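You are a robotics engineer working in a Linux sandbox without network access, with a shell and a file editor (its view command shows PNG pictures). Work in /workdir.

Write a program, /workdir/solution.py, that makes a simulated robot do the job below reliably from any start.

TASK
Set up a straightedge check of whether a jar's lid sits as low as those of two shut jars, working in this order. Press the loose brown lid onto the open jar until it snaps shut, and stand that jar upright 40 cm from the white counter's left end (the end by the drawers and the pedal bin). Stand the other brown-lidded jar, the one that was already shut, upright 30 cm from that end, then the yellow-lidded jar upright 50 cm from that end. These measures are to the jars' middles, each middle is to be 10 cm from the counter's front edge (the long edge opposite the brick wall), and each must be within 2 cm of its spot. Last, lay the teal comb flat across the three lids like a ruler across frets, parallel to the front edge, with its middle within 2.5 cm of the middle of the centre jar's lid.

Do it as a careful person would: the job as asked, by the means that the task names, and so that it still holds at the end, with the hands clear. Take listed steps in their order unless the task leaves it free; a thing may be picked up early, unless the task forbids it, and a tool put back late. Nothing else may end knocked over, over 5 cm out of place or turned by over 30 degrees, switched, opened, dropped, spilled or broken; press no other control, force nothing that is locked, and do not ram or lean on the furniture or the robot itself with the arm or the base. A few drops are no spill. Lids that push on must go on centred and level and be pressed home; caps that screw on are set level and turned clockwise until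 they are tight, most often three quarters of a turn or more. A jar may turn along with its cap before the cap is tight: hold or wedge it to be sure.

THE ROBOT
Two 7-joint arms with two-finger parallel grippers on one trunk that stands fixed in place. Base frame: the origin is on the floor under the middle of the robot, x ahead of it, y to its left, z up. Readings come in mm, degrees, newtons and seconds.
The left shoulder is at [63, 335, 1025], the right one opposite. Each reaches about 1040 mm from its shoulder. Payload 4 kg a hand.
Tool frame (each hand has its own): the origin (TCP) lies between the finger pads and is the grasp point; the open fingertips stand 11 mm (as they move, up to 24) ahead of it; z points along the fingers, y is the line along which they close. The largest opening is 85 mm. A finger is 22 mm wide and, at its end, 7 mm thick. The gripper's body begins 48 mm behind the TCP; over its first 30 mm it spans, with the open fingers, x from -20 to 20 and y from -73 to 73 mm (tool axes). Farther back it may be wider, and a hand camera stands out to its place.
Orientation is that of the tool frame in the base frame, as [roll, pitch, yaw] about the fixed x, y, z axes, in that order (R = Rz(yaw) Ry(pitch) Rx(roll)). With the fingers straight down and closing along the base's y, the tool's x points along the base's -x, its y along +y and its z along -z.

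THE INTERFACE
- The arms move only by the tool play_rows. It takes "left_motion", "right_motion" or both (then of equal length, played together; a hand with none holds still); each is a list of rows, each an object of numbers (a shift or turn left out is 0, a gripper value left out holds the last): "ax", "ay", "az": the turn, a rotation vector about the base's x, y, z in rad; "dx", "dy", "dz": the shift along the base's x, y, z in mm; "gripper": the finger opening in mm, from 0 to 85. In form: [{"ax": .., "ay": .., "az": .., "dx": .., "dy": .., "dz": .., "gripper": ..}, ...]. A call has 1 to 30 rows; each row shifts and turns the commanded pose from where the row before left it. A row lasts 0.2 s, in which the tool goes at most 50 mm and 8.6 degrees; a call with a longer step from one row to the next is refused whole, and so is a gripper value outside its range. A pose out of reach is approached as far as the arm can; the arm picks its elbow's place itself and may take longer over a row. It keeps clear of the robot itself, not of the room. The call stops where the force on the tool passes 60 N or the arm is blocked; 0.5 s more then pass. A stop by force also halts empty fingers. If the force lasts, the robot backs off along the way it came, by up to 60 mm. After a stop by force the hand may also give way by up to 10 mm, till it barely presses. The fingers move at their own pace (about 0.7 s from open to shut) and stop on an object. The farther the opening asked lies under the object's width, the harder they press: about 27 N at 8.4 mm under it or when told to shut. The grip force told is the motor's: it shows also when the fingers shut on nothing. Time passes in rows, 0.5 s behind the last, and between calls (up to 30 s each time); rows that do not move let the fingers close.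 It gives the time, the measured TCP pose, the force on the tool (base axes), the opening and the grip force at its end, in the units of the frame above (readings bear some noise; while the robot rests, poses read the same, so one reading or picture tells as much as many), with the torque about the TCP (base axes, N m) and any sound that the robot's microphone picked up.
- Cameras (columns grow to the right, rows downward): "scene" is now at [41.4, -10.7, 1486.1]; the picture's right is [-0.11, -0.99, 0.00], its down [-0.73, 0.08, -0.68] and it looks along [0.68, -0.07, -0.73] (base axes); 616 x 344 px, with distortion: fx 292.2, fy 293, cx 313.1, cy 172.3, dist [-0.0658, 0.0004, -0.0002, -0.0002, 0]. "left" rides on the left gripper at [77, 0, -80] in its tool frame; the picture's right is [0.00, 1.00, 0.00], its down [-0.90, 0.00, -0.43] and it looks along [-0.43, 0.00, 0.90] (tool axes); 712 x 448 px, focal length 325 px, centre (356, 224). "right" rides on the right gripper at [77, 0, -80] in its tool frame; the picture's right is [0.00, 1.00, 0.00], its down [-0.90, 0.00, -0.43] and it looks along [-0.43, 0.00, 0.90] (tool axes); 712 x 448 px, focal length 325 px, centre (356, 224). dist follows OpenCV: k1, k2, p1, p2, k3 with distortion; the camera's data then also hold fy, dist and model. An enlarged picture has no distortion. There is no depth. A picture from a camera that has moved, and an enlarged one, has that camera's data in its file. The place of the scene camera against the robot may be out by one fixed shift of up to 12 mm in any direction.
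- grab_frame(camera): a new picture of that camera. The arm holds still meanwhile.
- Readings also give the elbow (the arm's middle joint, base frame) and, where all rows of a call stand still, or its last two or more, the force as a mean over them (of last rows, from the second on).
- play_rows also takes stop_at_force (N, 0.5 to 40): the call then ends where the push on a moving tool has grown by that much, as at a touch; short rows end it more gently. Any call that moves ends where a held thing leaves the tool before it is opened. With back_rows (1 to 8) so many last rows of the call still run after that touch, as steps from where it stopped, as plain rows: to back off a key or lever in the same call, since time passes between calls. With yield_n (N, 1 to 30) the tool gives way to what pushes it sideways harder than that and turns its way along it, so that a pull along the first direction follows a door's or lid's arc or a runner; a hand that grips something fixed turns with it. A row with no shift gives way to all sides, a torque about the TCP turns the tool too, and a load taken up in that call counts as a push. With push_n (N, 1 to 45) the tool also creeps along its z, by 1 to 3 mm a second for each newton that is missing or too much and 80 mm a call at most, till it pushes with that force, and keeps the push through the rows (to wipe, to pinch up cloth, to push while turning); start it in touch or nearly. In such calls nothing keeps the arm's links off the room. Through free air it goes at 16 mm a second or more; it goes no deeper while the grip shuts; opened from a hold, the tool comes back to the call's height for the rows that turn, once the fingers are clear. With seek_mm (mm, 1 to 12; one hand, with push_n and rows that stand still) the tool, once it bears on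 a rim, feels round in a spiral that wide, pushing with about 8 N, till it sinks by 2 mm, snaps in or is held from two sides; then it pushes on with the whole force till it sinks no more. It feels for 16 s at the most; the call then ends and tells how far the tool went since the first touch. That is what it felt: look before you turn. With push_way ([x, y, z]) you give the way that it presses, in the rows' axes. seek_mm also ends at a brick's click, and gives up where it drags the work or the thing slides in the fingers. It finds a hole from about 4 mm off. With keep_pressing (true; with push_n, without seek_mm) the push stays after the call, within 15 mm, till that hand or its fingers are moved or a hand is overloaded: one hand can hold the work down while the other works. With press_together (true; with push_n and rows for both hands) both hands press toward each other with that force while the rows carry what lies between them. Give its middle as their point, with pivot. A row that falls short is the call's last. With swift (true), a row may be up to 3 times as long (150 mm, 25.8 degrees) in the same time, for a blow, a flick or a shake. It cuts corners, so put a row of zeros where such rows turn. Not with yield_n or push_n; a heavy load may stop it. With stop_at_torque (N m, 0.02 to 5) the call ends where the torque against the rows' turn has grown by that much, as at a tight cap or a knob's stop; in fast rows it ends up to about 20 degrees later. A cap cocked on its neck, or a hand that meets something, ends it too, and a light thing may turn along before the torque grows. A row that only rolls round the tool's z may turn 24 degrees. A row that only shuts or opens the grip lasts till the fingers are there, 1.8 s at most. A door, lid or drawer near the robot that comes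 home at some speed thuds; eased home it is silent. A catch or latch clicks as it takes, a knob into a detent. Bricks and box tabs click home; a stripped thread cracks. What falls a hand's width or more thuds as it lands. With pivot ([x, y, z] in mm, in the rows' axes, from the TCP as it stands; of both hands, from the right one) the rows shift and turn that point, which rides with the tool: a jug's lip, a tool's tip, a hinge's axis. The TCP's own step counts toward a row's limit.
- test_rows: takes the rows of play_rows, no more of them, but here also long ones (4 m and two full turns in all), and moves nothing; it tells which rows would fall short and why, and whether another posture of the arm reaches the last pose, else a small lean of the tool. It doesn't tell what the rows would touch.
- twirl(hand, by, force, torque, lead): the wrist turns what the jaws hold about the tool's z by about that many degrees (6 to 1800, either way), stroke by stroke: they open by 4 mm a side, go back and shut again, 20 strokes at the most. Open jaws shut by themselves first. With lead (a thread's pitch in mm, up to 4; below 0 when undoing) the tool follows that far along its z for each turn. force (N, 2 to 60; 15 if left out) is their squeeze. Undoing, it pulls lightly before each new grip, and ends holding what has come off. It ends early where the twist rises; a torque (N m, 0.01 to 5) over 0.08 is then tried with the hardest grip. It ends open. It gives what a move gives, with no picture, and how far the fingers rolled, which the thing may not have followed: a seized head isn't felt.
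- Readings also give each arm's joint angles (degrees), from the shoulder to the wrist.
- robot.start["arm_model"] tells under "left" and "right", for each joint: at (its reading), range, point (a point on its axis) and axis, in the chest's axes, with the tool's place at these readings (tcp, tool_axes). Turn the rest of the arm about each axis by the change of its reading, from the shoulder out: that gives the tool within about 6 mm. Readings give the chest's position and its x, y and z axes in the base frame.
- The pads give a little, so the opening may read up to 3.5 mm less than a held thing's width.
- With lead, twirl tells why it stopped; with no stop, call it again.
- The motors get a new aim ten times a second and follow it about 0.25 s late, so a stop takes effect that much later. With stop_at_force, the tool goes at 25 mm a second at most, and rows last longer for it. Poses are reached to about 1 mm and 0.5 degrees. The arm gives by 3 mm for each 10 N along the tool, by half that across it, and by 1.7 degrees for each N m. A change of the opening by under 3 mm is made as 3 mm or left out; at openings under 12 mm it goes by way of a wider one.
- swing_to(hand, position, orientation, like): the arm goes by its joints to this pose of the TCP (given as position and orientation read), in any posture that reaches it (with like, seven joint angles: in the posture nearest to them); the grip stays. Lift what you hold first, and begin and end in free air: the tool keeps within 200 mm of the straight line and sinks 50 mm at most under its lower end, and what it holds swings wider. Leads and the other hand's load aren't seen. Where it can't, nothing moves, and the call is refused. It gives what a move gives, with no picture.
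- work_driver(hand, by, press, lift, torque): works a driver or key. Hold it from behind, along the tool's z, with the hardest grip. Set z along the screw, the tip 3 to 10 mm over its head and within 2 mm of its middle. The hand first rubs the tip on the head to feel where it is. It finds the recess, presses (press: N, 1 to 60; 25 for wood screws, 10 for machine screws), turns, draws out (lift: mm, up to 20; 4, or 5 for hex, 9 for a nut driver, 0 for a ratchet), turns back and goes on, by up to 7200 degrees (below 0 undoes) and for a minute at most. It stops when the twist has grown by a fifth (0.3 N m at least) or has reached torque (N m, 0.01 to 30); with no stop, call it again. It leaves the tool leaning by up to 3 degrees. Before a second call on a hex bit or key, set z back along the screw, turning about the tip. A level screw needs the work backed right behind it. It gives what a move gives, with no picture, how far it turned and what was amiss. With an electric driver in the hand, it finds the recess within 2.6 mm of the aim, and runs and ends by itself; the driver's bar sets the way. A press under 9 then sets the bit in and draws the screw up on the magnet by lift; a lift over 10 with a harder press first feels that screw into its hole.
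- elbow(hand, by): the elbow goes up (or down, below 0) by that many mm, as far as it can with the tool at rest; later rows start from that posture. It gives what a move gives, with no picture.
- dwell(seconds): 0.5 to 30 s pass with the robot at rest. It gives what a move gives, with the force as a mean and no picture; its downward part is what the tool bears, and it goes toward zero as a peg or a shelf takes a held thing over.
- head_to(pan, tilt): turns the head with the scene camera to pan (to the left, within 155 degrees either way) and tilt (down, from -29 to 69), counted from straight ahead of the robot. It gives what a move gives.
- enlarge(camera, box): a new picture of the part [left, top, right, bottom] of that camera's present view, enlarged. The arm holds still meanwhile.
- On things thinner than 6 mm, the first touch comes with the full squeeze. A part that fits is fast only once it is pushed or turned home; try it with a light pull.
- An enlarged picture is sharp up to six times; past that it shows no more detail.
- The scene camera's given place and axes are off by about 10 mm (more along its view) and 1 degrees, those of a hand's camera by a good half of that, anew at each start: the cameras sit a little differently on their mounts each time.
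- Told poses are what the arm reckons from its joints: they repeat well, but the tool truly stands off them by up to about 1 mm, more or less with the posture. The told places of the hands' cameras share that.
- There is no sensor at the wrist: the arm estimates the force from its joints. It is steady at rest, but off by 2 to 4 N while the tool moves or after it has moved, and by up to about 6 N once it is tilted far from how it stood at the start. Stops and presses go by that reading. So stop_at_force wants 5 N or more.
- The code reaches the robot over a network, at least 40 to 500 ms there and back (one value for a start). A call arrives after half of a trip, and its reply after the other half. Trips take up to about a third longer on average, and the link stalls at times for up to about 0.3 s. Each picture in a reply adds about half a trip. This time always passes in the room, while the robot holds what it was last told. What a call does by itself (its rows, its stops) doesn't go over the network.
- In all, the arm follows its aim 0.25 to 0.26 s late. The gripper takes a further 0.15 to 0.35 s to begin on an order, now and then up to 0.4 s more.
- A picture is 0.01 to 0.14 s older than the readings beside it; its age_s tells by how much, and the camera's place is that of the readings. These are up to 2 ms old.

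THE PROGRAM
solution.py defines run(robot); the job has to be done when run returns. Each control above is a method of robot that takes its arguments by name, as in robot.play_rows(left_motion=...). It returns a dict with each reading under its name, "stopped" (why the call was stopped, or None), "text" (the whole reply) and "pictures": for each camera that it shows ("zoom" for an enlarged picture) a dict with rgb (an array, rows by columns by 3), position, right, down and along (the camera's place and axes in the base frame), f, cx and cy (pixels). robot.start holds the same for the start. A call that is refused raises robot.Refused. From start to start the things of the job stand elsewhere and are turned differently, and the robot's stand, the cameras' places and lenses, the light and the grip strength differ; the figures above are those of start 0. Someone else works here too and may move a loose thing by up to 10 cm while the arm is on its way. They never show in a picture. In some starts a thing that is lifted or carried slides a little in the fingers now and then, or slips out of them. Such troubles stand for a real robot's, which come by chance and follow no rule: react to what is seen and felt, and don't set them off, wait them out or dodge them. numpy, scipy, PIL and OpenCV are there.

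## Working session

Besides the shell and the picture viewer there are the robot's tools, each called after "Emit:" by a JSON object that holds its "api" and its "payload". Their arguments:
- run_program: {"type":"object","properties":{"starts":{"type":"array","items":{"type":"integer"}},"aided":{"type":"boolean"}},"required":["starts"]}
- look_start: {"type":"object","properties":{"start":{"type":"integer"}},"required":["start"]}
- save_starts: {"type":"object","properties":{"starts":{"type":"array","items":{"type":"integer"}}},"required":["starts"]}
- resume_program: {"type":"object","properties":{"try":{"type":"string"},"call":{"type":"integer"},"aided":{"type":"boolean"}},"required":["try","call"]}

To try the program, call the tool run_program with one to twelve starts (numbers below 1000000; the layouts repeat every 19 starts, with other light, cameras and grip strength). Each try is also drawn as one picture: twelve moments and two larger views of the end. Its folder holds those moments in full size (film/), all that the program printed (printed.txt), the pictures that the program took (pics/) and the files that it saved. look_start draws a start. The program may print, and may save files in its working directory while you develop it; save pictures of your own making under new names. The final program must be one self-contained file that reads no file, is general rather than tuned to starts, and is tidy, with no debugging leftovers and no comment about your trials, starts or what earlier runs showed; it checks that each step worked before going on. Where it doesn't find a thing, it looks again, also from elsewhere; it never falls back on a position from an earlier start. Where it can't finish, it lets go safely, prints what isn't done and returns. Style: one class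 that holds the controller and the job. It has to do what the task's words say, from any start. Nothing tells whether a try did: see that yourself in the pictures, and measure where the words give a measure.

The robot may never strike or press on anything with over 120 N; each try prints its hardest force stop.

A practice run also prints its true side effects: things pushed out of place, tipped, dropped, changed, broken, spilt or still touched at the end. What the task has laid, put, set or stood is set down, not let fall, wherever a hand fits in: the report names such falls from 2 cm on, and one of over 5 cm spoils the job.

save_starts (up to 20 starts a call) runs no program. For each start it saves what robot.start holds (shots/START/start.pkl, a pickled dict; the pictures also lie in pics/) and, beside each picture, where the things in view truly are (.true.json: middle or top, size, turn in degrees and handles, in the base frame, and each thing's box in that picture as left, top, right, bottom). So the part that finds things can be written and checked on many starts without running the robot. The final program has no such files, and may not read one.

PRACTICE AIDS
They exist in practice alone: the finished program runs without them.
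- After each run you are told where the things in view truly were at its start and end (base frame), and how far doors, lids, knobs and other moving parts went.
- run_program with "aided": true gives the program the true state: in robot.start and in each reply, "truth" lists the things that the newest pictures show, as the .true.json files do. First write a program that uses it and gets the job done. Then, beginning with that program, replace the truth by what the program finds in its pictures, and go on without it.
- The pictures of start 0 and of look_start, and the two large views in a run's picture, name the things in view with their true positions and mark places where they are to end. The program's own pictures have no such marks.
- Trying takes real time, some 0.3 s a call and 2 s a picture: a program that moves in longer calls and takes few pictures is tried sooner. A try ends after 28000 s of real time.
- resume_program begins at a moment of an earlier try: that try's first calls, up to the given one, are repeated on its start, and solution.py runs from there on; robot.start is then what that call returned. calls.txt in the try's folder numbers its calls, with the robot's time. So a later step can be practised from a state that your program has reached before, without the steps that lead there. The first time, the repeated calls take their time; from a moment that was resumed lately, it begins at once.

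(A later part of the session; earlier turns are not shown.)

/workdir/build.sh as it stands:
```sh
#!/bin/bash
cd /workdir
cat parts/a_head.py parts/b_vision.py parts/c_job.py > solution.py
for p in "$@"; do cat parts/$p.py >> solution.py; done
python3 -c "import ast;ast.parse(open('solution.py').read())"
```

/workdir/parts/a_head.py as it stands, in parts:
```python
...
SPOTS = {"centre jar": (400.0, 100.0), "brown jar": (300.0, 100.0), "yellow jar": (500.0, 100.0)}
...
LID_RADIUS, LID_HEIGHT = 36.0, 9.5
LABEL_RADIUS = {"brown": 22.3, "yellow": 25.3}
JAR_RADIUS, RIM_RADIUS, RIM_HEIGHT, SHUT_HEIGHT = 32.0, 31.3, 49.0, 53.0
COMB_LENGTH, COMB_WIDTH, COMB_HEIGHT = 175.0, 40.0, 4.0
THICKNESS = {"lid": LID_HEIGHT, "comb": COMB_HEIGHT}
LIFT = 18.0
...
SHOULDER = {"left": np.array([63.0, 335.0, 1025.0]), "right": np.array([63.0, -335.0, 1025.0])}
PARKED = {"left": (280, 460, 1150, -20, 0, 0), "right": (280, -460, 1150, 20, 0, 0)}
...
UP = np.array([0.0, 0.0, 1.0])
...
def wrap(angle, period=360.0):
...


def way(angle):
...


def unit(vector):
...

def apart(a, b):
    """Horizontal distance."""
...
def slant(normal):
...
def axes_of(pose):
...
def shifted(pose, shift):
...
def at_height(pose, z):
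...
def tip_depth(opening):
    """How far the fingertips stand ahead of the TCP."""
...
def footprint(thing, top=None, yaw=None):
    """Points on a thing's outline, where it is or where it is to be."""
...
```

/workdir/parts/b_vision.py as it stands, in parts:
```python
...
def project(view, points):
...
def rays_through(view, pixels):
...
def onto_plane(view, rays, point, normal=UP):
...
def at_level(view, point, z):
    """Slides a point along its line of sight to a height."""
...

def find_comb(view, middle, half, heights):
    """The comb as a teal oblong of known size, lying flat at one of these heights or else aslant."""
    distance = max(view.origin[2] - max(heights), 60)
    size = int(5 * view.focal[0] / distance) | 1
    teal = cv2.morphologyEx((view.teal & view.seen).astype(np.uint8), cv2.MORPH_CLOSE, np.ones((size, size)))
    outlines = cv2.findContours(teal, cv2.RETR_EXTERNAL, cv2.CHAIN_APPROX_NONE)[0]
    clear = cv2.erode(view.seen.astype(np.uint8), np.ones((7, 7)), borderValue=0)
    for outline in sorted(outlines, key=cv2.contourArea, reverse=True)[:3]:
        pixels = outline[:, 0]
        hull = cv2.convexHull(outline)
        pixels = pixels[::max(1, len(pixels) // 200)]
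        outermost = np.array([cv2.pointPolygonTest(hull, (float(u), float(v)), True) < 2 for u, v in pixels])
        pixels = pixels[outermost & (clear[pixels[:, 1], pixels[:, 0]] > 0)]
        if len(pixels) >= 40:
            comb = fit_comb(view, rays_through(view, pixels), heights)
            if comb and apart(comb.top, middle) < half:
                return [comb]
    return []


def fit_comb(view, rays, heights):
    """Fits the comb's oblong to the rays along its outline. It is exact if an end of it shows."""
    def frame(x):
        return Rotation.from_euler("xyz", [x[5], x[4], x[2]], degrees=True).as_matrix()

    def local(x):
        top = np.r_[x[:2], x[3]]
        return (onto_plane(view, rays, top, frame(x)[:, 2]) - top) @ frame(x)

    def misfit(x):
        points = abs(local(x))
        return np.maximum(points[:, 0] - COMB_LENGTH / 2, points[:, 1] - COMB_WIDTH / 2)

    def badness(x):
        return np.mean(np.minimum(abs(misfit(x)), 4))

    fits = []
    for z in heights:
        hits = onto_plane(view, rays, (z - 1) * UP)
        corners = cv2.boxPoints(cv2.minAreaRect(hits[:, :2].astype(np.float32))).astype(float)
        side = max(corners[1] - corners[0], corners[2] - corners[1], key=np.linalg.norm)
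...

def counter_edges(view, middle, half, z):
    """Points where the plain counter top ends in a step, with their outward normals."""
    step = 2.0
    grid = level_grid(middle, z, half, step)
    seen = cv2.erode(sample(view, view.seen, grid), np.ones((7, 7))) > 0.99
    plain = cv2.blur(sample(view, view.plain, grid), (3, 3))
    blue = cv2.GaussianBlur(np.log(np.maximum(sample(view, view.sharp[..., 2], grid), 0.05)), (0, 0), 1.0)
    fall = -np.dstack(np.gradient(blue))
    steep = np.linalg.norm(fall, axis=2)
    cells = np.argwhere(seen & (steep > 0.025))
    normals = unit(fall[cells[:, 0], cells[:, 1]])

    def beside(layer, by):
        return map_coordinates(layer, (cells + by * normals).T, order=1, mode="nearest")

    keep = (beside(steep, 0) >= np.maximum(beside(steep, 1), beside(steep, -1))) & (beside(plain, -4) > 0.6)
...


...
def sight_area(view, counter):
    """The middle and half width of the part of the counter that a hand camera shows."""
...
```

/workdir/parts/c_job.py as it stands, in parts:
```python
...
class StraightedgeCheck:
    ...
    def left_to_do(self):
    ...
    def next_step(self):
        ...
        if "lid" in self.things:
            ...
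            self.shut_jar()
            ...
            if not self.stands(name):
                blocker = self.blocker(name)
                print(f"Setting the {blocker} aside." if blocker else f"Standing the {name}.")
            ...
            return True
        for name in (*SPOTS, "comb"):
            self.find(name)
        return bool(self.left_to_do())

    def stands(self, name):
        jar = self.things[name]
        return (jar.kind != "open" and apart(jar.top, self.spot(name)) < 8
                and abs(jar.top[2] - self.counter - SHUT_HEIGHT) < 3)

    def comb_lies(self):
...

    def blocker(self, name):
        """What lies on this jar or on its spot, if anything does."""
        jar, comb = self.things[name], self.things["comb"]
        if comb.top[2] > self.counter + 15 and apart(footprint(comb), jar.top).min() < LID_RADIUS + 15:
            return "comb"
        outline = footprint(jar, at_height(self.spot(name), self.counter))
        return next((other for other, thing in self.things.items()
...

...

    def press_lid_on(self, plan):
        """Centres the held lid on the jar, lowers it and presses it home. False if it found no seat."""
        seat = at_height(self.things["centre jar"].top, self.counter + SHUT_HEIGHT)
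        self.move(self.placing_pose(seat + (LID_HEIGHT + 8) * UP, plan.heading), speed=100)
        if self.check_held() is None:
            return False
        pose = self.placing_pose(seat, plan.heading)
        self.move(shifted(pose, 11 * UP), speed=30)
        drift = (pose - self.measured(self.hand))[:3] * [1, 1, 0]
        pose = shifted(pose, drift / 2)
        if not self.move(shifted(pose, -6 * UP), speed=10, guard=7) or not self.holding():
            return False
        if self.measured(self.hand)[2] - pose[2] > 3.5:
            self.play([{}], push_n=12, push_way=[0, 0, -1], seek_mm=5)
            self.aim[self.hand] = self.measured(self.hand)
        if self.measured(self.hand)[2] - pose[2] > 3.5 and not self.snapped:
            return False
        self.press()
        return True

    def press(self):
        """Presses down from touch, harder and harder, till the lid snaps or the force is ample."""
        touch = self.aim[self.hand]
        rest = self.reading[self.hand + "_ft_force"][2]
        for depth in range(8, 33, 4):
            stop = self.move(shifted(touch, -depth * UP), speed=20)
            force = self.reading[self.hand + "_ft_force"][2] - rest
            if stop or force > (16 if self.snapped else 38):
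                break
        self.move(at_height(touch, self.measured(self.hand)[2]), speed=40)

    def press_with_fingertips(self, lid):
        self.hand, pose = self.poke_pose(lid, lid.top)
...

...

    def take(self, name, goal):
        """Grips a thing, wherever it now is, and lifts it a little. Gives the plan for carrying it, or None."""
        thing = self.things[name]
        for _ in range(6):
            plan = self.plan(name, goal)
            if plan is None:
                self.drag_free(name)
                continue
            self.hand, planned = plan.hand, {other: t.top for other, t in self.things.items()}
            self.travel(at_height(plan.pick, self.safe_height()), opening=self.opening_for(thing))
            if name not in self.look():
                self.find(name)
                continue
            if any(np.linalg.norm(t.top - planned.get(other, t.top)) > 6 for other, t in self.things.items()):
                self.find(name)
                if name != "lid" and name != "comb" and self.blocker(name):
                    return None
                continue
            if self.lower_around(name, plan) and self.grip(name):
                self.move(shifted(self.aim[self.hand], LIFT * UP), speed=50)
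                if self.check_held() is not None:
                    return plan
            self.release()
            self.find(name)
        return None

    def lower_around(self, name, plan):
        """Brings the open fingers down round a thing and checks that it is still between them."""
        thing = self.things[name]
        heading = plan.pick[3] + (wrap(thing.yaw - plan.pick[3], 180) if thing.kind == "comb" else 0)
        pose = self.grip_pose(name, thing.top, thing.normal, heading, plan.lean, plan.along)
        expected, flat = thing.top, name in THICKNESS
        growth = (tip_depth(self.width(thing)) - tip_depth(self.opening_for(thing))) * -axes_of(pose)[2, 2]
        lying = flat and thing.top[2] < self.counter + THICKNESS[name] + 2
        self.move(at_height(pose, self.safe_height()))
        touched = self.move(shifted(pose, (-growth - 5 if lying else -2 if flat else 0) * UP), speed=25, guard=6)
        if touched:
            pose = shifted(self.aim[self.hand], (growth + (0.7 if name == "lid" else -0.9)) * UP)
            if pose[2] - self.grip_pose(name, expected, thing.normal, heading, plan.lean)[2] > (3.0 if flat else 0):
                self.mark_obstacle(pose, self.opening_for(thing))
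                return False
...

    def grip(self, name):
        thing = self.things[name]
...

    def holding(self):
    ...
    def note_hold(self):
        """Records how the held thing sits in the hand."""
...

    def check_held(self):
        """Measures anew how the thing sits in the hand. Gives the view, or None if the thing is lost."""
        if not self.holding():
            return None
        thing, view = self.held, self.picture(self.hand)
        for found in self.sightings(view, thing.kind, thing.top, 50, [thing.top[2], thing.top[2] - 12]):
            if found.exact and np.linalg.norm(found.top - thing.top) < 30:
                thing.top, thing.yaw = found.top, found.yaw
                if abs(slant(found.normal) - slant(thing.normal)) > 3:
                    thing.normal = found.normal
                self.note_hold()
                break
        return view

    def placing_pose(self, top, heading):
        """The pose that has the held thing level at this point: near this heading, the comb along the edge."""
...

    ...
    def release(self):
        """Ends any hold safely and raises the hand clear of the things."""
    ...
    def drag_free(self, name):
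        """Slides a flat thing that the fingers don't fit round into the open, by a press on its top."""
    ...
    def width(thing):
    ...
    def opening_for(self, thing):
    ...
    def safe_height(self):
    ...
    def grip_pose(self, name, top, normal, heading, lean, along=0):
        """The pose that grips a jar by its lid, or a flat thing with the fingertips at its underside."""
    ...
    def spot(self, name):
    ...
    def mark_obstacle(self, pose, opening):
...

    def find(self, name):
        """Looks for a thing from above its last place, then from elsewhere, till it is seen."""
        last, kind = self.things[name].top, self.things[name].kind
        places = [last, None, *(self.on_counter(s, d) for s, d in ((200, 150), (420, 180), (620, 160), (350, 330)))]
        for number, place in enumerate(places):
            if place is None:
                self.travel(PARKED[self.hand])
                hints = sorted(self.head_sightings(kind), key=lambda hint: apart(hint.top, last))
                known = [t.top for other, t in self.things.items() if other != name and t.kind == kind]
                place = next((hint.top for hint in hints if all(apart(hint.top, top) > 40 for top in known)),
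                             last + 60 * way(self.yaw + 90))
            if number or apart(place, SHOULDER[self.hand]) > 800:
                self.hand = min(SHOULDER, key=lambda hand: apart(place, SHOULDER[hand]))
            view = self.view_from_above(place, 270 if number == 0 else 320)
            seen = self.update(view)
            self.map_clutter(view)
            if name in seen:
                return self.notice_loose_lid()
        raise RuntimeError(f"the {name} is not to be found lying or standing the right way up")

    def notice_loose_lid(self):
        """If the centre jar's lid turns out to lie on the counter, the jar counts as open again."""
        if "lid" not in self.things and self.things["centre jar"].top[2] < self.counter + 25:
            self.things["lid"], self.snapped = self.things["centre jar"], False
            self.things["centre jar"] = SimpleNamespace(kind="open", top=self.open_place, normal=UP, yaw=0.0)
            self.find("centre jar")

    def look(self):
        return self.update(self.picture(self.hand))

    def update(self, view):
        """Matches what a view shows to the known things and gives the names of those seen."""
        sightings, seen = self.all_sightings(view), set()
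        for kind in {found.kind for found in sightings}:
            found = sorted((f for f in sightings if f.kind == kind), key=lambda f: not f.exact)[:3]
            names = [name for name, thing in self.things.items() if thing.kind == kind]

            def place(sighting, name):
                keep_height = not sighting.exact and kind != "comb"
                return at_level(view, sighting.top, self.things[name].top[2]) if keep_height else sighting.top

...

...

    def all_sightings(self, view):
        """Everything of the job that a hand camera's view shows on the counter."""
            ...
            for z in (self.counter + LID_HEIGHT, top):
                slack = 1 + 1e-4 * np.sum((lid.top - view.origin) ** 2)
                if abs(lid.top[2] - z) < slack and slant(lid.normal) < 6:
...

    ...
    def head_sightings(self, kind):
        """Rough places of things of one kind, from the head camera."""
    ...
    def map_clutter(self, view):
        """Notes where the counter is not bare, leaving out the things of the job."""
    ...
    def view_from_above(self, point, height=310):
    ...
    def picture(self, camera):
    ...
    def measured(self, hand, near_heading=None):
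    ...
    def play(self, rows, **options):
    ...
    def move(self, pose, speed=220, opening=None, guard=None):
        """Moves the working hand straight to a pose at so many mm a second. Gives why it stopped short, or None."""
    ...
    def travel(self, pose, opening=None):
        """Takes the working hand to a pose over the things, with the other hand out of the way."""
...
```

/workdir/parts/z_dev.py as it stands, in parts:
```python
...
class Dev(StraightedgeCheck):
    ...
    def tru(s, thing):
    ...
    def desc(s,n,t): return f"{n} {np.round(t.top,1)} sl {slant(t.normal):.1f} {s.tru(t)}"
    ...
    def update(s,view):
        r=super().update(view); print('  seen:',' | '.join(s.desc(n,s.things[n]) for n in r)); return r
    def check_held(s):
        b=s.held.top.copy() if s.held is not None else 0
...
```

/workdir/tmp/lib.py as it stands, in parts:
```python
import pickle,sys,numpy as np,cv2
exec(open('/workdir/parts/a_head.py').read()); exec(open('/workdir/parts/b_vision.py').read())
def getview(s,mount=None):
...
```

```bash
cd /workdir && sed -i 's/{"brown": 22.3, "yellow": 25.3}/{"brown": 22.33, "yellow": 25.35}/' parts/a_head.py && awk '/PIC 14 /,/PIC 21 /' runs/006_start0/printed.txt | cut -c1-190
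```

```text
   PIC 14 left ['shut_jar', 'take', 'look']
  seen: centre jar [447.3  94.8 948.2] sl 0.0 err(1.3 -1.2 -0.8) | lid [368.5 155.8 908.7] sl 0.0 err(0.5 -0.2 -0.3)
   t=71.0 l [366.4, 158.2, 1004.3, -29.7, 7.9, -0.1] Fz=0.2 w=85.3 g=0.1    
   t=75.8 l [365.8, 158.6, 912.5, -29.7, 7.9, 0.0] Fz=0.2 w=85.3 g=0.4 {'stop_at_force': 6} stopped in row 20 (left hand): the force on the tool changed by as much as was asked; the   
   PIC 15 left ['shut_jar', 'take', 'lower_around']
   t=77.0 l [365.9, 158.9, 917.4, -29.7, 8.0, -0.1] Fz=-1.2 w=85.3 g=0.1    
   t=78.5 l [366.0, 158.7, 917.7, -29.7, 8.0, -0.1] Fz=-1.2 w=71.2 g=26.6    
   t=79.6 l [366.2, 159.2, 935.4, -29.8, 7.9, -0.1] Fz=-1.2 w=71.2 g=26.7    
   PIC 16 left ['take', 'check_held', 'check_held']
  held:  [368.3 157.7 925.9] sl 0.1 err(-0.7 -0.3 -1.1) change [-0.4  1.4 -0.5]
   t=81.3 l [366.3, 158.9, 979.5, -29.7, 8.0, -0.1] Fz=-1.1 w=71.2 g=26.8    
   t=82.4 l [392.2, 126.9, 978.7, -29.7, 7.9, 0.0] Fz=-0.7 w=71.2 g=27.0    
   PIC 17 left ['sight_jar', 'check_held', 'check_held']
  held:  [394.7 125.7 969.1] sl 0.1 err(-0.3 0.7 -1.9) change [ 0.4  0.3 -0.1]
  jar True  [446.5  95.3 948.2] sl 0.0 err(0.5 -0.7 -0.8)
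   t=85.1 l [443.9, 96.5, 980.0, -29.7, 8.0, -0.1] Fz=-0.5 w=71.2 g=27.1    
   PIC 18 left ['press_lid_on', 'check_held', 'check_held']
  held:  [446.4  95.1 970.2] sl 0.0 err(0.4 0.1 -1.8) change [ 0.  -0.2 -0.2]
   t=86.5 l [444.3, 96.3, 973.6, -29.7, 8.0, -0.1] Fz=-1.2 w=71.2 g=26.6    
   t=88.6 l [444.1, 96.3, 967.1, -29.7, 8.0, 0.0] Fz=0.1 w=71.2 g=26.9 {'stop_at_force': 7} stopped in row 7 (left hand): the force on the tool changed by as much as was asked; the c  
   t=95.0 l [441.4, 100.6, 961.1, -29.7, 8.6, 0.0] Fz=1.5 w=71.2 g=27.2 {'push_n': 12, 'push_way': [0, 0, -1], 'seek_mm': 5} stopped in row 1 (left hand): it sank and bears again, or is held
   t=96.0 l [441.7, 100.5, 961.0, -29.6, 8.9, -0.1] Fz=17.8 w=71.2 g=26.6    
   t=97.7 l [441.8, 100.5, 961.1, -29.7, 8.7, 0.0] Fz=3.8 w=71.2 g=26.7    
   t=99.0 l [441.5, 100.6, 961.1, -29.7, 8.6, -0.1] Fz=2.3 w=71.2 g=26.6 {'stop_at_force': 6} stopped in row 3 (left hand): the force on the tool changed by as much as was asked; the c  
   t=100.3 l [441.6, 100.6, 961.2, -29.7, 8.6, -0.1] Fz=1.6 w=85.3 g=0.0    
   t=101.4 l [441.0, 100.8, 1004.3, -29.7, 8.7, 0.0] Fz=-1.9 w=85.3 g=0.2    
   t=102.5 l [423.2, 111.3, 1064.3, -31.8, 22.1, -0.6] Fz=1.3 w=85.3 g=0.0    
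   PIC 19 left ['shut_jar', 'find', 'view_from_above']
  seen: lid [444.8  99.4 952.2] sl 0.0 err(0.8 0.4 -0.8)
   t=104.3 l [423.3, 112.3, 1064.4, -31.9, 21.9, -0.5] Fz=0.5 w=85.3 g=0.0    
   PIC 20 left ['shut_jar', 'find', 'view_from_above']
  seen: centre jar [444.9  99.4 952.2] sl 0.0 err(0.9 0.4 -0.8)
Standing the centre jar.
  plan centre jar ('left', 4, -30, -30, 0, [[445.0, 99.0, 970.0], [565.0, -71.0, 970.0]])
   t=106.8 l [445.3, 99.6, 1004.0, -29.8, 4.0, 0.0] Fz=-0.4 w=85.3 g=0.1    
   PIC 21 left ['put', 'take', 'look']
```

```bash
cd /workdir && grep -n "seek_mm" runs/006_start0/printed.txt | cut -c1-400; grep -n -i "snap" runs/006_start0/calls.txt runs/004_start1/printed.txt runs/005_start7/printed.txt | cut -c1-300 | head; grep -i -B6 -A3 "snap" runs/005_start7/printed.txt | cut -c1-200 | head -30; python3 - <<'E'
import pickle
S=pickle.load(open('/workdir/runs/006_start0/log.pkl','rb'))['saved']
print(S[19]['reading'].keys())
E
grep -n -i "heard\|snap" runs/005_start7/solution.py | head
```

```text
64:   t=95.0 l [441.4, 100.6, 961.1, -29.7, 8.6, 0.0] Fz=1.5 w=71.2 g=27.2 {'push_n': 12, 'push_way': [0, 0, -1], 'seek_mm': 5} stopped in row 1 (left hand): it sank and bears again, or is held from two sides; the comm snap 
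runs/004_start1/printed.txt:14:go [438.  86. 948.] -45 0 t=24.7 left p=[437.3, 85.9, 959.4] o=[-179.8, -0.7, -45.2] F=[-5.9, 4.0, 24.8] T=[-0.06, -0.23, 0.14] w=72.0 g=29.6 stop= ['heard: snap']
runs/005_start7/printed.txt:13:go [457.  78. 948.] -45 0 t=25.2 left p=[458.0, 76.2, 959.7] o=[-179.9, -0.3, -45.1] F=[-3.7, 1.9, 21.3] T=[0.14, 0.41, 0.0] w=72.0 g=37.0 stop= ['heard: snap']
go [368. 156. 980.] -45 0 t=20.1 left p=[368.7, 155.7, 979.4] o=[-180.0, 0.1, -45.1] F=[1.3, -1.5, -0.6] T=[0.31, 0.1, 0.14] w=72.0 g=36.7 stop= []
   CH [('lid', 368.0, 156.0, 967.0, 0, -45.0)]
go [457.  77. 980.] -45 0 t=22.0 left p=[457.7, 76.2, 979.1] o=[-180.0, 0.2, -45.2] F=[0.1, -1.2, -0.1] T=[0.09, 0.03, 0.03] w=72.0 g=37.4 stop= []
   CH [('lid', 457.0, 76.0, 967.0, 0, -45.0), ('lid', 750.0, -127.0, 948.0, 0, -45.0), ('lid', 665.0, -226.0, 948.0, 0, -45.0)]
go [457.  78. 980.] -45 0 t=22.9 left p=[458.1, 77.1, 979.2] o=[-180.0, 0.2, -45.1] F=[0.1, -2.0, -0.8] T=[0.16, -0.04, -0.02] w=72.0 g=36.5 stop= []
   CH [('lid', 457.0, 77.0, 967.0, 0, -45.0)]
go [457.  78. 948.] -45 0 t=25.2 left p=[458.0, 76.2, 959.7] o=[-179.9, -0.3, -45.1] F=[-3.7, 1.9, 21.3] T=[0.14, 0.41, 0.0] w=72.0 g=37.0 stop= ['heard: snap']
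   CH [('body', 457.0, 76.0, 924.0, 0, 75.0), ('lid', 457.0, 76.0, 948.0, 0, -45.0)]
go [457.  78. 961.] -45 0 t=26.1 left p=[457.5, 77.3, 959.8] o=[-179.9, -0.1, -45.1] F=[-0.1, -0.4, 0.9] T=[0.17, 0.08, -0.01] w=72.0 g=36.8 stop= []
   CH [('body', 457.0, 77.0, 925.0, 0, 75.0), ('lid', 457.0, 77.0, 948.0, 0, -45.0)]
dict_keys(['stopped', 'text', 't', 'left_position', 'left_orientation', 'left_ft_force', 'left_ft_torque', 'left_grip_width', 'left_grasp_force', 'left_joint angles', 'left_elbow', 'right_position', 'right_orientation', 'right_ft_force', 'right_ft_torque', 'right_grip_width', 'right_grasp_force', 'right_joint angles', 'right_elbow', "left joints allow a turn about the tool's z of", 'chest position', 'chest axes', 'head pan, tilt'])
```

```bash
cd /workdir && python3 - <<'E'
p='parts/b_vision.py'; s=open(p).read()
a=s.index("def find_comb"); b=s.index("def counter_edges")
s=s[:a]+'''def find_comb(view, middle, half, heights):
    """The comb as a teal oblong of known size, lying flat at one of these heights or else aslant."""
    size = int(5 * view.focal[0] / max(view.origin[2] - max(heights), 60)) | 1
    teal = cv2.morphologyEx((view.teal & view.seen).astype(np.uint8), cv2.MORPH_OPEN, np.ones((2, 2)))
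    teal = cv2.morphologyEx(teal, cv2.MORPH_CLOSE, np.ones((size, size)))
    outlines = cv2.findContours(teal, cv2.RETR_EXTERNAL, cv2.CHAIN_APPROX_NONE)[0]
    clear = cv2.erode(view.seen.astype(np.uint8), np.ones((7, 7)), borderValue=0)
    near = cv2.dilate(teal, np.ones((2 * size + 1, 2 * size + 1)))
    for outline in sorted(outlines, key=cv2.contourArea, reverse=True)[:3]:
        hull = cv2.polylines(np.zeros_like(teal), [cv2.convexHull(outline)], True, 1)
        pixels = np.argwhere(hull & clear & near)[:, ::-1]
        if len(pixels) >= 60:
            comb = fit_comb(view, rays_through(view, pixels[::max(1, len(pixels) // 200)]), heights)
            if comb and apart(comb.top, middle) < half:
                return [comb]
    return []


def fit_comb(view, rays, heights):
    """Fits the comb's oblong to the rays along its outline. It is exact if its length or its height is known."""
    def frame(x):
        return Rotation.from_euler("xyz", [x[5], x[4], x[2]], degrees=True).as_matrix()

    def local(x):
        top = np.r_[x[:2], x[3]]
        return (onto_plane(view, rays, top, frame(x)[:, 2]) - top) @ frame(x)

    def misfit(x):
        points = abs(local(x))
        return np.maximum(points[:, 0] - COMB_LENGTH / 2, points[:, 1] - COMB_WIDTH / 2 + 0.5)

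    def badness(x):
        return np.mean(np.minimum(abs(misfit(x)), 5))

    def ends_shown(x):
        points = local(x)
        points = points[abs(points[:, 1]) < 0.3 * COMB_WIDTH, 0]
        return sum(np.sum(abs(points - end * COMB_LENGTH / 2) < 3.5) >= 2 for end in (-1, 1))

    fits = []
    for z in heights:
        hits = onto_plane(view, rays, (z - 1) * UP)
        corners = cv2.boxPoints(cv2.minAreaRect(hits[:, :2].astype(np.float32))).astype(float)
        side = max(corners[1] - corners[0], corners[2] - corners[1], key=np.linalg.norm)
        if not 70 < np.linalg.norm(side) < 1.6 * COMB_LENGTH:
            continue
        for end in (-1, 1):
            start = corners.mean(axis=0) + end * (COMB_LENGTH * unit(side) - side) / 2
            fit = least_squares(lambda x: misfit(np.r_[x, z - 1, 0, 0]),
                                [*start, np.degrees(np.arctan2(side[1], side[0]))], loss="soft_l1", max_nfev=25)
            fits.append(np.r_[fit.x, z - 1, 0, 0])
    if not fits:
        return None
    best = min(fits, key=badness)
    if len(heights) > 1 and badness(best) > 1.3:
        starts = [np.r_[best[:3], np.mean(heights), pitch, 0] for pitch in (-20, 0, 20)]
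        free = min((least_squares(lambda x: np.r_[misfit(x), x[5] / 3], start, loss="soft_l1", max_nfev=40).x
                    for start in starts), key=badness)
        if badness(free) < 0.6 * badness(best) and min(heights) < free[3] < max(heights) and ends_shown(free) == 2:
            best = free
    if badness(best) > 2.2:
        return None
    return SimpleNamespace(kind="comb", top=np.r_[best[:2], best[3] + 1], normal=frame(best)[:, 2],
                           yaw=wrap(best[2], 180), exact=ends_shown(best) >= min(len(heights), 2), bad=badness(best))


'''+s[b:]
open(p,'w').write(s)
E
cat > tmp/r5.py <<'E'
exec(open('tmp/lib.py').read())
for f in sys.argv[1:]:
  L=pickle.load(open(f,'rb')); S=L['saved']
  seen=set()
  for i,s in enumerate(S):
    if s['camera']=='scene': continue
    k=(s['camera'],tuple(np.round(np.array(s['pic']['position'])/15)))
    if k in seen: continue
    seen.add(k)
    v=getview(s,L['mount'][s['camera']])
    T=[t for t in s['truth'] if t['name']=='comb']
    t=T[0] if T else None
    def d(c): return 'e(%.1f %.1f %.1f y%.1f) sl%.0f ex%d bad%.2f'%(*(c.top-np.r_[t['centre'][:2],t['foot_top_z'][1]]),wrap(c.yaw-t['yaw'],180),slant(c.normal),c.exact,c.bad) if t else 'FALSE %s'%c
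    a=find_comb(v,*sight_area(v,900),(904,957)) if s['held']!='comb' else []
    b=find_comb(v,t['centre'],100,[t['foot_top_z'][1]]) if t else []
    if a or b: print(i,s['camera'][0],s['who'][-1][:5],[d(c) for c in a],[d(c) for c in b])
E
python3 tmp/r5.py runs/006_start0/log.pkl
```

```text
2 r view_ ['e(1.4 -1.2 0.0 y0.1) sl0 ex1 bad0.42'] ['e(1.4 -1.2 0.0 y0.1) sl0 ex1 bad0.42']
3 r view_ ['e(1.3 -0.8 0.0 y0.1) sl0 ex1 bad0.56'] ['e(1.3 -0.8 0.0 y0.1) sl0 ex1 bad0.56']
8 l view_ ['e(0.8 0.9 0.0 y0.6) sl0 ex1 bad0.31'] ['e(0.8 0.9 0.0 y0.6) sl0 ex1 bad0.31']
11 l calib [] ['e(1.3 -0.1 0.0 y0.4) sl0 ex1 bad0.35']
24 l check ['e(0.8 0.7 0.0 y0.0) sl0 ex0 bad0.94'] ['e(0.8 0.7 0.0 y0.0) sl0 ex1 bad0.94']
25 l view_ ['e(-0.4 0.7 0.0 y0.4) sl0 ex0 bad0.25'] ['e(-0.4 0.7 0.0 y0.4) sl0 ex1 bad0.25']
26 r look ['e(19.0 -51.9 53.0 y0.1) sl0 ex0 bad0.21'] []
27 r view_ ['e(1.2 -1.2 0.0 y-0.0) sl0 ex0 bad0.49'] ['e(1.2 -1.2 0.0 y-0.0) sl0 ex1 bad0.49']
100 r view_ ['e(1.2 -1.1 0.0 y0.1) sl0 ex0 bad0.54'] ['e(1.2 -1.1 0.0 y0.1) sl0 ex1 bad0.54']
182 r check ['e(1.7 -0.6 0.0 y0.0) sl0 ex1 bad0.23'] ['e(1.7 -0.6 0.0 y0.0) sl0 ex1 bad0.23']
183 r check ['e(1.3 0.1 0.0 y0.1) sl0 ex1 bad0.37'] ['e(1.3 0.2 0.0 y0.1) sl0 ex1 bad0.37']
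185 r view_ ['e(0.5 -0.2 0.0 y-0.1) sl0 ex1 bad0.36'] ['e(0.5 -0.2 0.0 y-0.1) sl0 ex1 bad0.36']
187 r view_ ['e(1.2 -0.8 0.0 y-0.1) sl0 ex1 bad0.31'] ['e(1.2 -0.8 0.0 y-0.1) sl0 ex1 bad0.31']
191 r check ['e(1.2 -1.2 0.0 y0.2) sl0 ex0 bad0.74'] ['e(1.2 -1.2 0.0 y0.2) sl0 ex1 bad0.61']
192 r view_ ['e(1.5 -1.3 0.0 y0.0) sl0 ex1 bad0.38'] ['e(1.5 -1.3 0.0 y0.0) sl0 ex1 bad0.38']
193 l look ['e(0.7 0.5 0.0 y0.5) sl0 ex1 bad0.25'] ['e(0.7 0.5 0.0 y0.5) sl0 ex1 bad0.25']
194 l view_ ['e(0.1 -0.3 0.0 y0.3) sl0 ex1 bad0.33'] ['e(0.1 -0.3 0.0 y0.3) sl0 ex1 bad0.33']
195 l look ['e(0.2 -0.3 0.0 y0.3) sl0 ex1 bad0.30'] ['e(0.2 -0.3 0.0 y0.3) sl0 ex1 bad0.30']
196 l view_ ['e(1.1 0.7 0.0 y1.0) sl0 ex1 bad0.36'] ['e(1.1 0.7 0.0 y1.0) sl0 ex1 bad0.36']
197 l look ['e(0.2 -0.5 0.0 y0.4) sl0 ex0 bad0.32'] ['e(0.2 -0.6 0.0 y0.5) sl0 ex1 bad0.40']
198 l lower ['e(-28.0 11.9 53.0 y0.3) sl0 ex0 bad0.07'] []
199 l check [] ['e(-0.4 1.1 0.0 y-0.0) sl0 ex1 bad0.44']
200 l check [] ['e(-0.2 0.9 0.0 y0.0) sl0 ex1 bad0.48']
202 l look ['e(-0.0 1.7 0.0 y0.1) sl0 ex1 bad0.28'] ['e(-0.0 1.7 0.0 y0.1) sl0 ex1 bad0.28']
203 l lower ['e(8.8 10.4 -53.0 y-0.1) sl0 ex0 bad1.69'] []
204 l check [] ['e(-0.8 0.7 0.0 y0.3) sl0 ex1 bad0.62']
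205 l check [] ['e(-0.1 0.1 0.0 y0.4) sl0 ex1 bad0.25']
206 l view_ ['e(-0.0 -0.2 0.0 y0.4) sl0 ex1 bad0.31'] ['e(-0.0 -0.2 0.0 y0.4) sl0 ex1 bad0.31']
207 r look ['e(1.2 -1.0 0.0 y0.1) sl0 ex1 bad0.24'] ['e(1.2 -1.0 0.0 y0.1) sl0 ex1 bad0.24']
216 r view_ ['e(0.9 -0.8 0.0 y0.2) sl0 ex1 bad0.38'] ['e(0.9 -0.8 0.0 y0.2) sl0 ex1 bad0.38']
220 l look ['e(0.4 0.2 0.0 y0.5) sl0 ex1 bad0.24'] ['e(0.4 0.2 0.0 y0.5) sl0 ex1 bad0.24']
222 l look ['e(0.2 0.2 0.0 y0.5) sl0 ex1 bad0.20'] ['e(0.2 0.2 0.0 y0.5) sl0 ex1 bad0.20']
223 l lower ['e(42.5 -29.7 53.0 y1.0) sl0 ex0 bad0.68'] []
224 l check [] ['e(0.4 1.0 0.0 y0.4) sl0 ex1 bad0.45']
225 l check [] ['e(-0.0 0.5 0.0 y0.0) sl0 ex1 bad0.43']
226 l view_ ['e(0.7 0.5 0.0 y0.2) sl0 ex1 bad0.30'] ['e(0.7 0.5 0.0 y0.2) sl0 ex1 bad0.30']
228 l view_ ['e(1.9 0.7 0.0 y0.3) sl0 ex0 bad0.19'] ['e(1.9 0.7 0.0 y0.3) sl0 ex1 bad0.19']
229 l view_ ['e(-0.6 -0.1 0.0 y0.4) sl0 ex0 bad0.28'] ['e(-0.6 -0.1 0.0 y0.4) sl0 ex1 bad0.28']
```

```bash
cd /workdir && cat > tmp/r6.py <<'E'
exec(open('tmp/lib.py').read())
L=pickle.load(open('runs/006_start0/log.pkl','rb')); S=L['saved']
ims=[]
for i in (198,203,223,201):
    s=S[i]; v=getview(s); t=[t for t in s['truth'] if t['name']=='comb'][0]
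    im=s['pic']['rgb'][...,::-1].copy(); im[~v.seen]//=3; im[v.teal]=im[v.teal]//2+np.array([100,0,100],np.uint8)
    old=fit_comb
    def fit_comb(view,rays,h):
        for u in project(view,view.origin+rays*100): cv2.circle(im,tuple(map(int,u)),2,(0,0,255),-1)
        r=old(view,rays,h); print(i,len(rays),r); return r
    find_comb(v,t['centre'],100,[t['foot_top_z'][1]]); fit_comb=old
    ims.append(im)
cv2.imwrite('tmp/d.png',cv2.resize(np.vstack([np.hstack(ims[:2]),np.hstack(ims[2:])]),None,fx=.7,fy=.7))
E
python3 tmp/r6.py
```

```text
198 238 None
203 238 None
223 230 None
201 300 namespace(kind='comb', top=array([566.06226513, -69.47616257, 957.        ]), normal=array([ 0., -0.,  1.]), yaw=np.float64(-45.08162515293849), exact=np.True_, bad=np.float64(0.3228088963941656))
```

View /workdir/tmp/d.png

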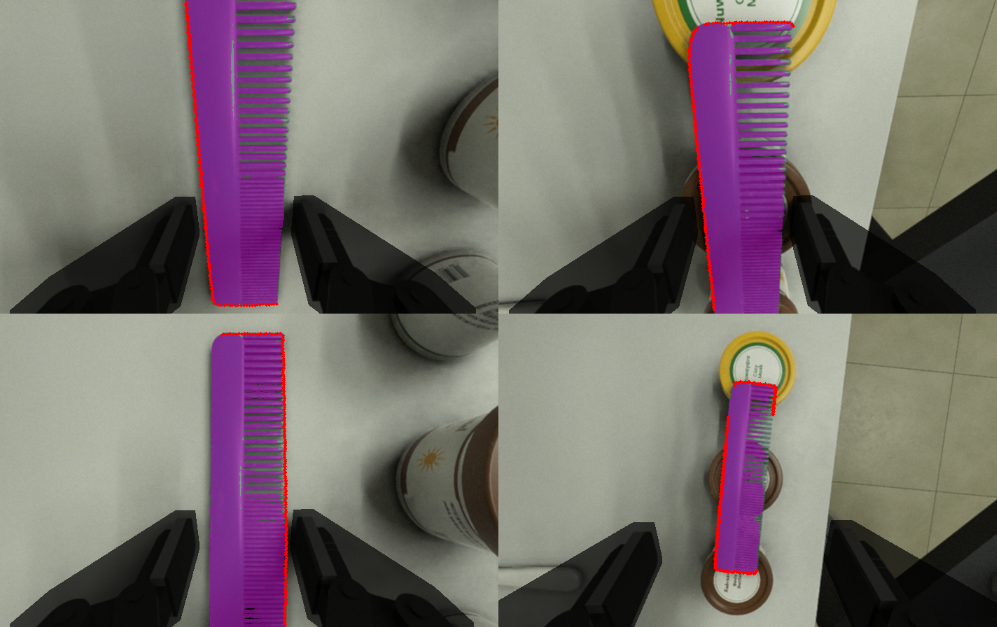

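```bash
cd /workdir && python3 - <<'E'
p='parts/b_vision.py'; s=open(p).read()
s=s.replace("pixels[::max(1, len(pixels) // 200)]), heights)","pixels[::len(pixels) // 200 | 1]), heights)")
open(p,'w').write(s)

p='parts/c_job.py'; s=open(p).read()
def rep(a,b,new):
    global s
    i=s.index(a); j=s.index(b,i); s=s[:i]+new+s[j:]
s=s.replace('''        for name in (*SPOTS, "comb"):
            self.find(name)
        return bool(self.left_to_do())''','''        for name in set(SPOTS) - self.find("comb"):
            self.find(name)
        return bool(self.left_to_do())''')
rep("    def press_lid_on","    def press_with_fingertips",'''    def press_lid_on(self, plan):
        """Centres the held lid on the jar, lowers it and presses it home. False if it found no seat."""
        seat = at_height(self.things["centre jar"].top, self.counter + SHUT_HEIGHT)
        self.move(self.placing_pose(seat + (LID_HEIGHT + 8) * UP, plan.heading), speed=100)
        if self.check_held() is None:
            return False
        pose = self.placing_pose(seat, plan.heading)
        self.move(shifted(pose, 11 * UP), speed=30)
        drift = (pose - self.measured(self.hand))[:3] * [1, 1, 0]
        pose = shifted(pose, drift / 2)
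        if not self.move(shifted(pose, -6 * UP), speed=10, guard=7) or not self.holding():
            return False
        self.press()
        if not self.snapped and self.holding() and self.measured(self.hand)[2] - pose[2] > 3:
            self.play([{}], push_n=20, push_way=[0, 0, -1], seek_mm=5)
            self.aim[self.hand] = self.measured(self.hand)
        return self.snapped or self.measured(self.hand)[2] - pose[2] < 3

    def press(self):
        """Presses down from touch, harder and harder, till the lid has snapped home or the force is ample."""
        touch = self.aim[self.hand]
        rest = self.reading[self.hand + "_ft_force"][2]
        for depth in range(6, 31, 3):
            stop = self.move(shifted(touch, -depth * UP), speed=15)
            force = self.reading[self.hand + "_ft_force"][2] - rest
            if stop or force > (14 if self.snapped else 30):
                break
        self.move(at_height(touch, self.measured(self.hand)[2]), speed=40)

''')
rep("    def take(self","    def grip(self",'''    def take(self, name, goal):
        """Grips a thing, wherever it now is, and lifts it a little. Gives the plan for carrying it, or None."""
        thing = self.things[name]
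        for _ in range(5):
            if name in SPOTS and self.blocker(name, goal):
                return None
            plan = self.plan(name, goal)
            if plan is None:
                self.drag_free(name)
                continue
            self.hand, planned = plan.hand, {other: t.top for other, t in self.things.items()}
            self.travel(at_height(plan.pick, self.safe_height()), opening=self.opening_for(thing))
            view = self.picture(self.hand)
            if name not in self.update(view) and not self.resight(view, thing, 12):
                self.find(name)
            elif all(np.linalg.norm(self.things[other].top - top) < 10 for other, top in planned.items()):
                if self.lower_around(name, plan) and self.grip(name):
                    self.move(shifted(self.aim[self.hand], LIFT * UP), speed=50)
                    if self.check_held() is not None:
                        return plan
                self.release()
                self.find(name)
        return None

    def lower_around(self, name, plan):
        """Brings the open fingers down round a thing and checks that it is still between them."""
        thing, flat = self.things[name], name in THICKNESS
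        heading = plan.pick[3] + (wrap(thing.yaw - plan.pick[3], 180) if name == "comb" else 0)
        pose = self.grip_pose(name, thing.top, thing.normal, heading, plan.lean, plan.along)
        growth = (tip_depth(self.width(thing)) - tip_depth(self.opening_for(thing))) * -axes_of(pose)[2, 2]
        on_counter = flat and thing.top[2] < self.counter + THICKNESS[name] + 2
        self.move(at_height(pose, self.safe_height()))
        if self.move(shifted(pose, (-growth - 5 if on_counter else -2 if flat else 0) * UP), speed=25, guard=6):
            felt = shifted(self.aim[self.hand], (growth + (0.7 if name == "lid" else -0.9)) * UP)
            if felt[2] - pose[2] > (4 if flat else 0):
                self.mark_obstacle(felt, self.opening_for(thing))
                return False
            self.move(felt, speed=30)
        return self.resight(self.picture(self.hand), thing, 5.5)

''')
rep("    def check_held","    def placing_pose",'''    def check_held(self):
        """Measures anew how the thing sits in the hand. Gives the view, or None if the thing is lost."""
        if not self.holding():
            return None
        thing, view = self.held, self.picture(self.hand)
        for found in self.sightings(view, thing.kind, thing.top, 50, [thing.top[2]]):
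            if found.exact and np.linalg.norm(found.top - thing.top) < 30:
                thing.top, thing.yaw = found.top, found.yaw
                if np.linalg.norm(found.normal - thing.normal) > 0.04:
                    thing.normal = found.normal
                self.note_hold()
                break
        return view

''')
s=s.replace('''    def blocker(self, name):
        """What lies on this jar or on its spot, if anything does."""''','''    def blocker(self, name, goal):
        """What lies on this jar or where it is to go, if anything does."""''')
s=s.replace("outline = footprint(jar, at_height(self.spot(name), self.counter))","outline = footprint(jar, at_height(goal, self.counter))")
s=s.replace("blocker = self.blocker(name)","blocker = self.blocker(name, self.spot(name))")
rep("    def find(self","    def all_sightings",'''    def find(self, name):
        """Looks for a thing from above its last place, then from elsewhere. Gives the names of all that it saw."""
        last, kind = self.things[name].top, self.things[name].kind
        stations = (self.on_counter(s, d) for s, d in ((200, 150), (420, 180), (620, 160), (350, 330)))
        for number, place in enumerate([last, None, *stations]):
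            if place is None:
                self.travel(PARKED[self.hand])
                hints = sorted(self.head_sightings(kind), key=lambda hint: apart(hint.top, last))
                known = [t.top for other, t in self.things.items() if other != name and t.kind == kind]
                place = next((hint.top for hint in hints if all(apart(hint.top, top) > 40 for top in known)),
                             last + 60 * way(self.yaw + 90))
            if number or apart(place, SHOULDER[self.hand]) > 800:
                self.hand = min(SHOULDER, key=lambda hand: apart(place, SHOULDER[hand]))
            view = self.view_from_above(place, 270 if number == 0 else 320)
            seen = self.update(view)
            if name not in seen and apart(self.things[name].top, place) > 12 and self.things[name].top is not last:
                view = self.view_from_above(self.things[name].top, 270)
                seen = self.update(view)
            self.map_clutter(view)
            if name in seen:
                self.notice_loose_lid()
                return seen
        raise RuntimeError(f"the {name} is not to be found lying or standing the right way up")

    def notice_loose_lid(self):
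        """If the centre jar's lid turns out to lie on the counter, the jar counts as open again."""
        if "lid" not in self.things and self.things["centre jar"].top[2] < self.counter + 25:
            self.things["lid"], self.snapped = self.things["centre jar"], False
            self.things["centre jar"] = SimpleNamespace(kind="open", top=self.open_place, normal=UP, yaw=0.0)
            self.find("centre jar")

    def resight(self, view, thing, leeway):
        """Whether a view shows a thing within so many mm of where it is thought to be; refines its place."""
        for found in self.sightings(view, thing.kind, thing.top, 60, [thing.top[2]]):
            top = at_level(view, found.top, thing.top[2])
            off = abs((top - thing.top) @ way(found.yaw + 90)) if thing.kind == "comb" else apart(top, thing.top)
            if off < leeway or slant(thing.normal) > 6:
                if found.exact and slant(thing.normal) <= 6:
                    thing.top, thing.yaw = top, found.yaw
                return True
        return False

    def update(self, view):
        """Matches what a view shows to the known things. Gives the names of those whose place is now sure."""
        sightings, seen = self.all_sightings(view), set()
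        for kind in {found.kind for found in sightings}:
            found = sorted((f for f in sightings if f.kind == kind), key=lambda f: not f.exact)[:3]
            names = [name for name, thing in self.things.items() if thing.kind == kind]

            def place(sighting, name):
                return sighting.top if sighting.exact else at_level(view, sighting.top, self.things[name].top[2])

            def cost(sighting, name):
                return np.sqrt(np.linalg.norm(place(sighting, name) - self.things[name].top) if name else 500)

            best = min(permutations(names + [None] * len(found), len(found)),
                       key=lambda order: sum(map(cost, found, order)))
            for sighting, name in zip(found, best):
                if name is None:
                    continue
                thing, top = self.things[name], place(sighting, name)
                if sighting.exact:
                    thing.top, thing.normal, thing.yaw = top, sighting.normal, sighting.yaw
                elif apart(top, thing.top) > (30 if kind == "comb" else 10):
                    thing.top = top
                if sighting.exact or name in SPOTS and self.under_comb(thing):
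                    seen.add(name)
        return seen

''')
s=s.replace('''        jar, comb = self.things[name], self.things["comb"]
        if comb.top[2] > self.counter + 15 and apart(footprint(comb), jar.top).min() < LID_RADIUS + 15:
            return "comb"
''','''        jar = self.things[name]
        if self.under_comb(jar):
            return "comb"
''')
s=s.replace('''    def blocker(self, name, goal):''','''    def under_comb(self, jar):
        comb = self.things["comb"]
        return comb.top[2] > self.counter + 15 and apart(footprint(comb), jar.top).min() < LID_RADIUS + 15

    def blocker(self, name, goal):''')
s=s.replace("slack = 1 + 1e-4 * np.sum","slack = 2 + 1e-4 * np.sum")
s=s.replace('''        sightings, seen = self.all_sightings(view), set()
        for kind in {found.kind for found in sightings}:''','''        sightings, seen = self.all_sightings(view), set()
        for kind in ("comb", "open", "brown", "yellow"):''')
open(p,'w').write(s)
p='parts/z_dev.py'; s=open(p).read()
s=s.replace("print('  seen:',' | '.join(s.desc(n,s.things[n]) for n in r))","print('  seen:',' | '.join(n[:6]+' '+(s.tru(s.things[n]) or str(np.round(s.things[n].top))) for n in r))")
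s=s.replace("    def check_held(s):","    def resight(s,view,thing,leeway):\n        r=super().resight(view,thing,leeway); print('  resight',r,s.desc('',thing)); return r\n    def check_held(s):")
open(p,'w').write(s)
E
python3 tmp/r5.py runs/006_start0/log.pkl | grep -E "lower|ex0 bad[0-9.]*'\]$"; ./build.sh z_dev
```

```text
198 l lower ['e(-11.0 11.0 0.0 y0.4) sl0 ex0 bad0.64'] ['e(-0.4 0.5 0.0 y0.3) sl0 ex1 bad0.60']
203 l lower ['e(-0.0 1.0 0.0 y-0.1) sl0 ex0 bad0.76'] ['e(-0.0 1.0 0.0 y-0.1) sl0 ex1 bad0.76']
216 r view_ ['e(2.3 -2.1 0.0 y0.2) sl0 ex0 bad0.26'] ['e(2.3 -2.1 0.0 y0.2) sl0 ex0 bad0.26']
223 l lower ['e(0.1 -0.1 0.0 y0.4) sl0 ex0 bad0.42'] ['e(0.1 -0.1 0.0 y0.4) sl0 ex1 bad0.42']
```

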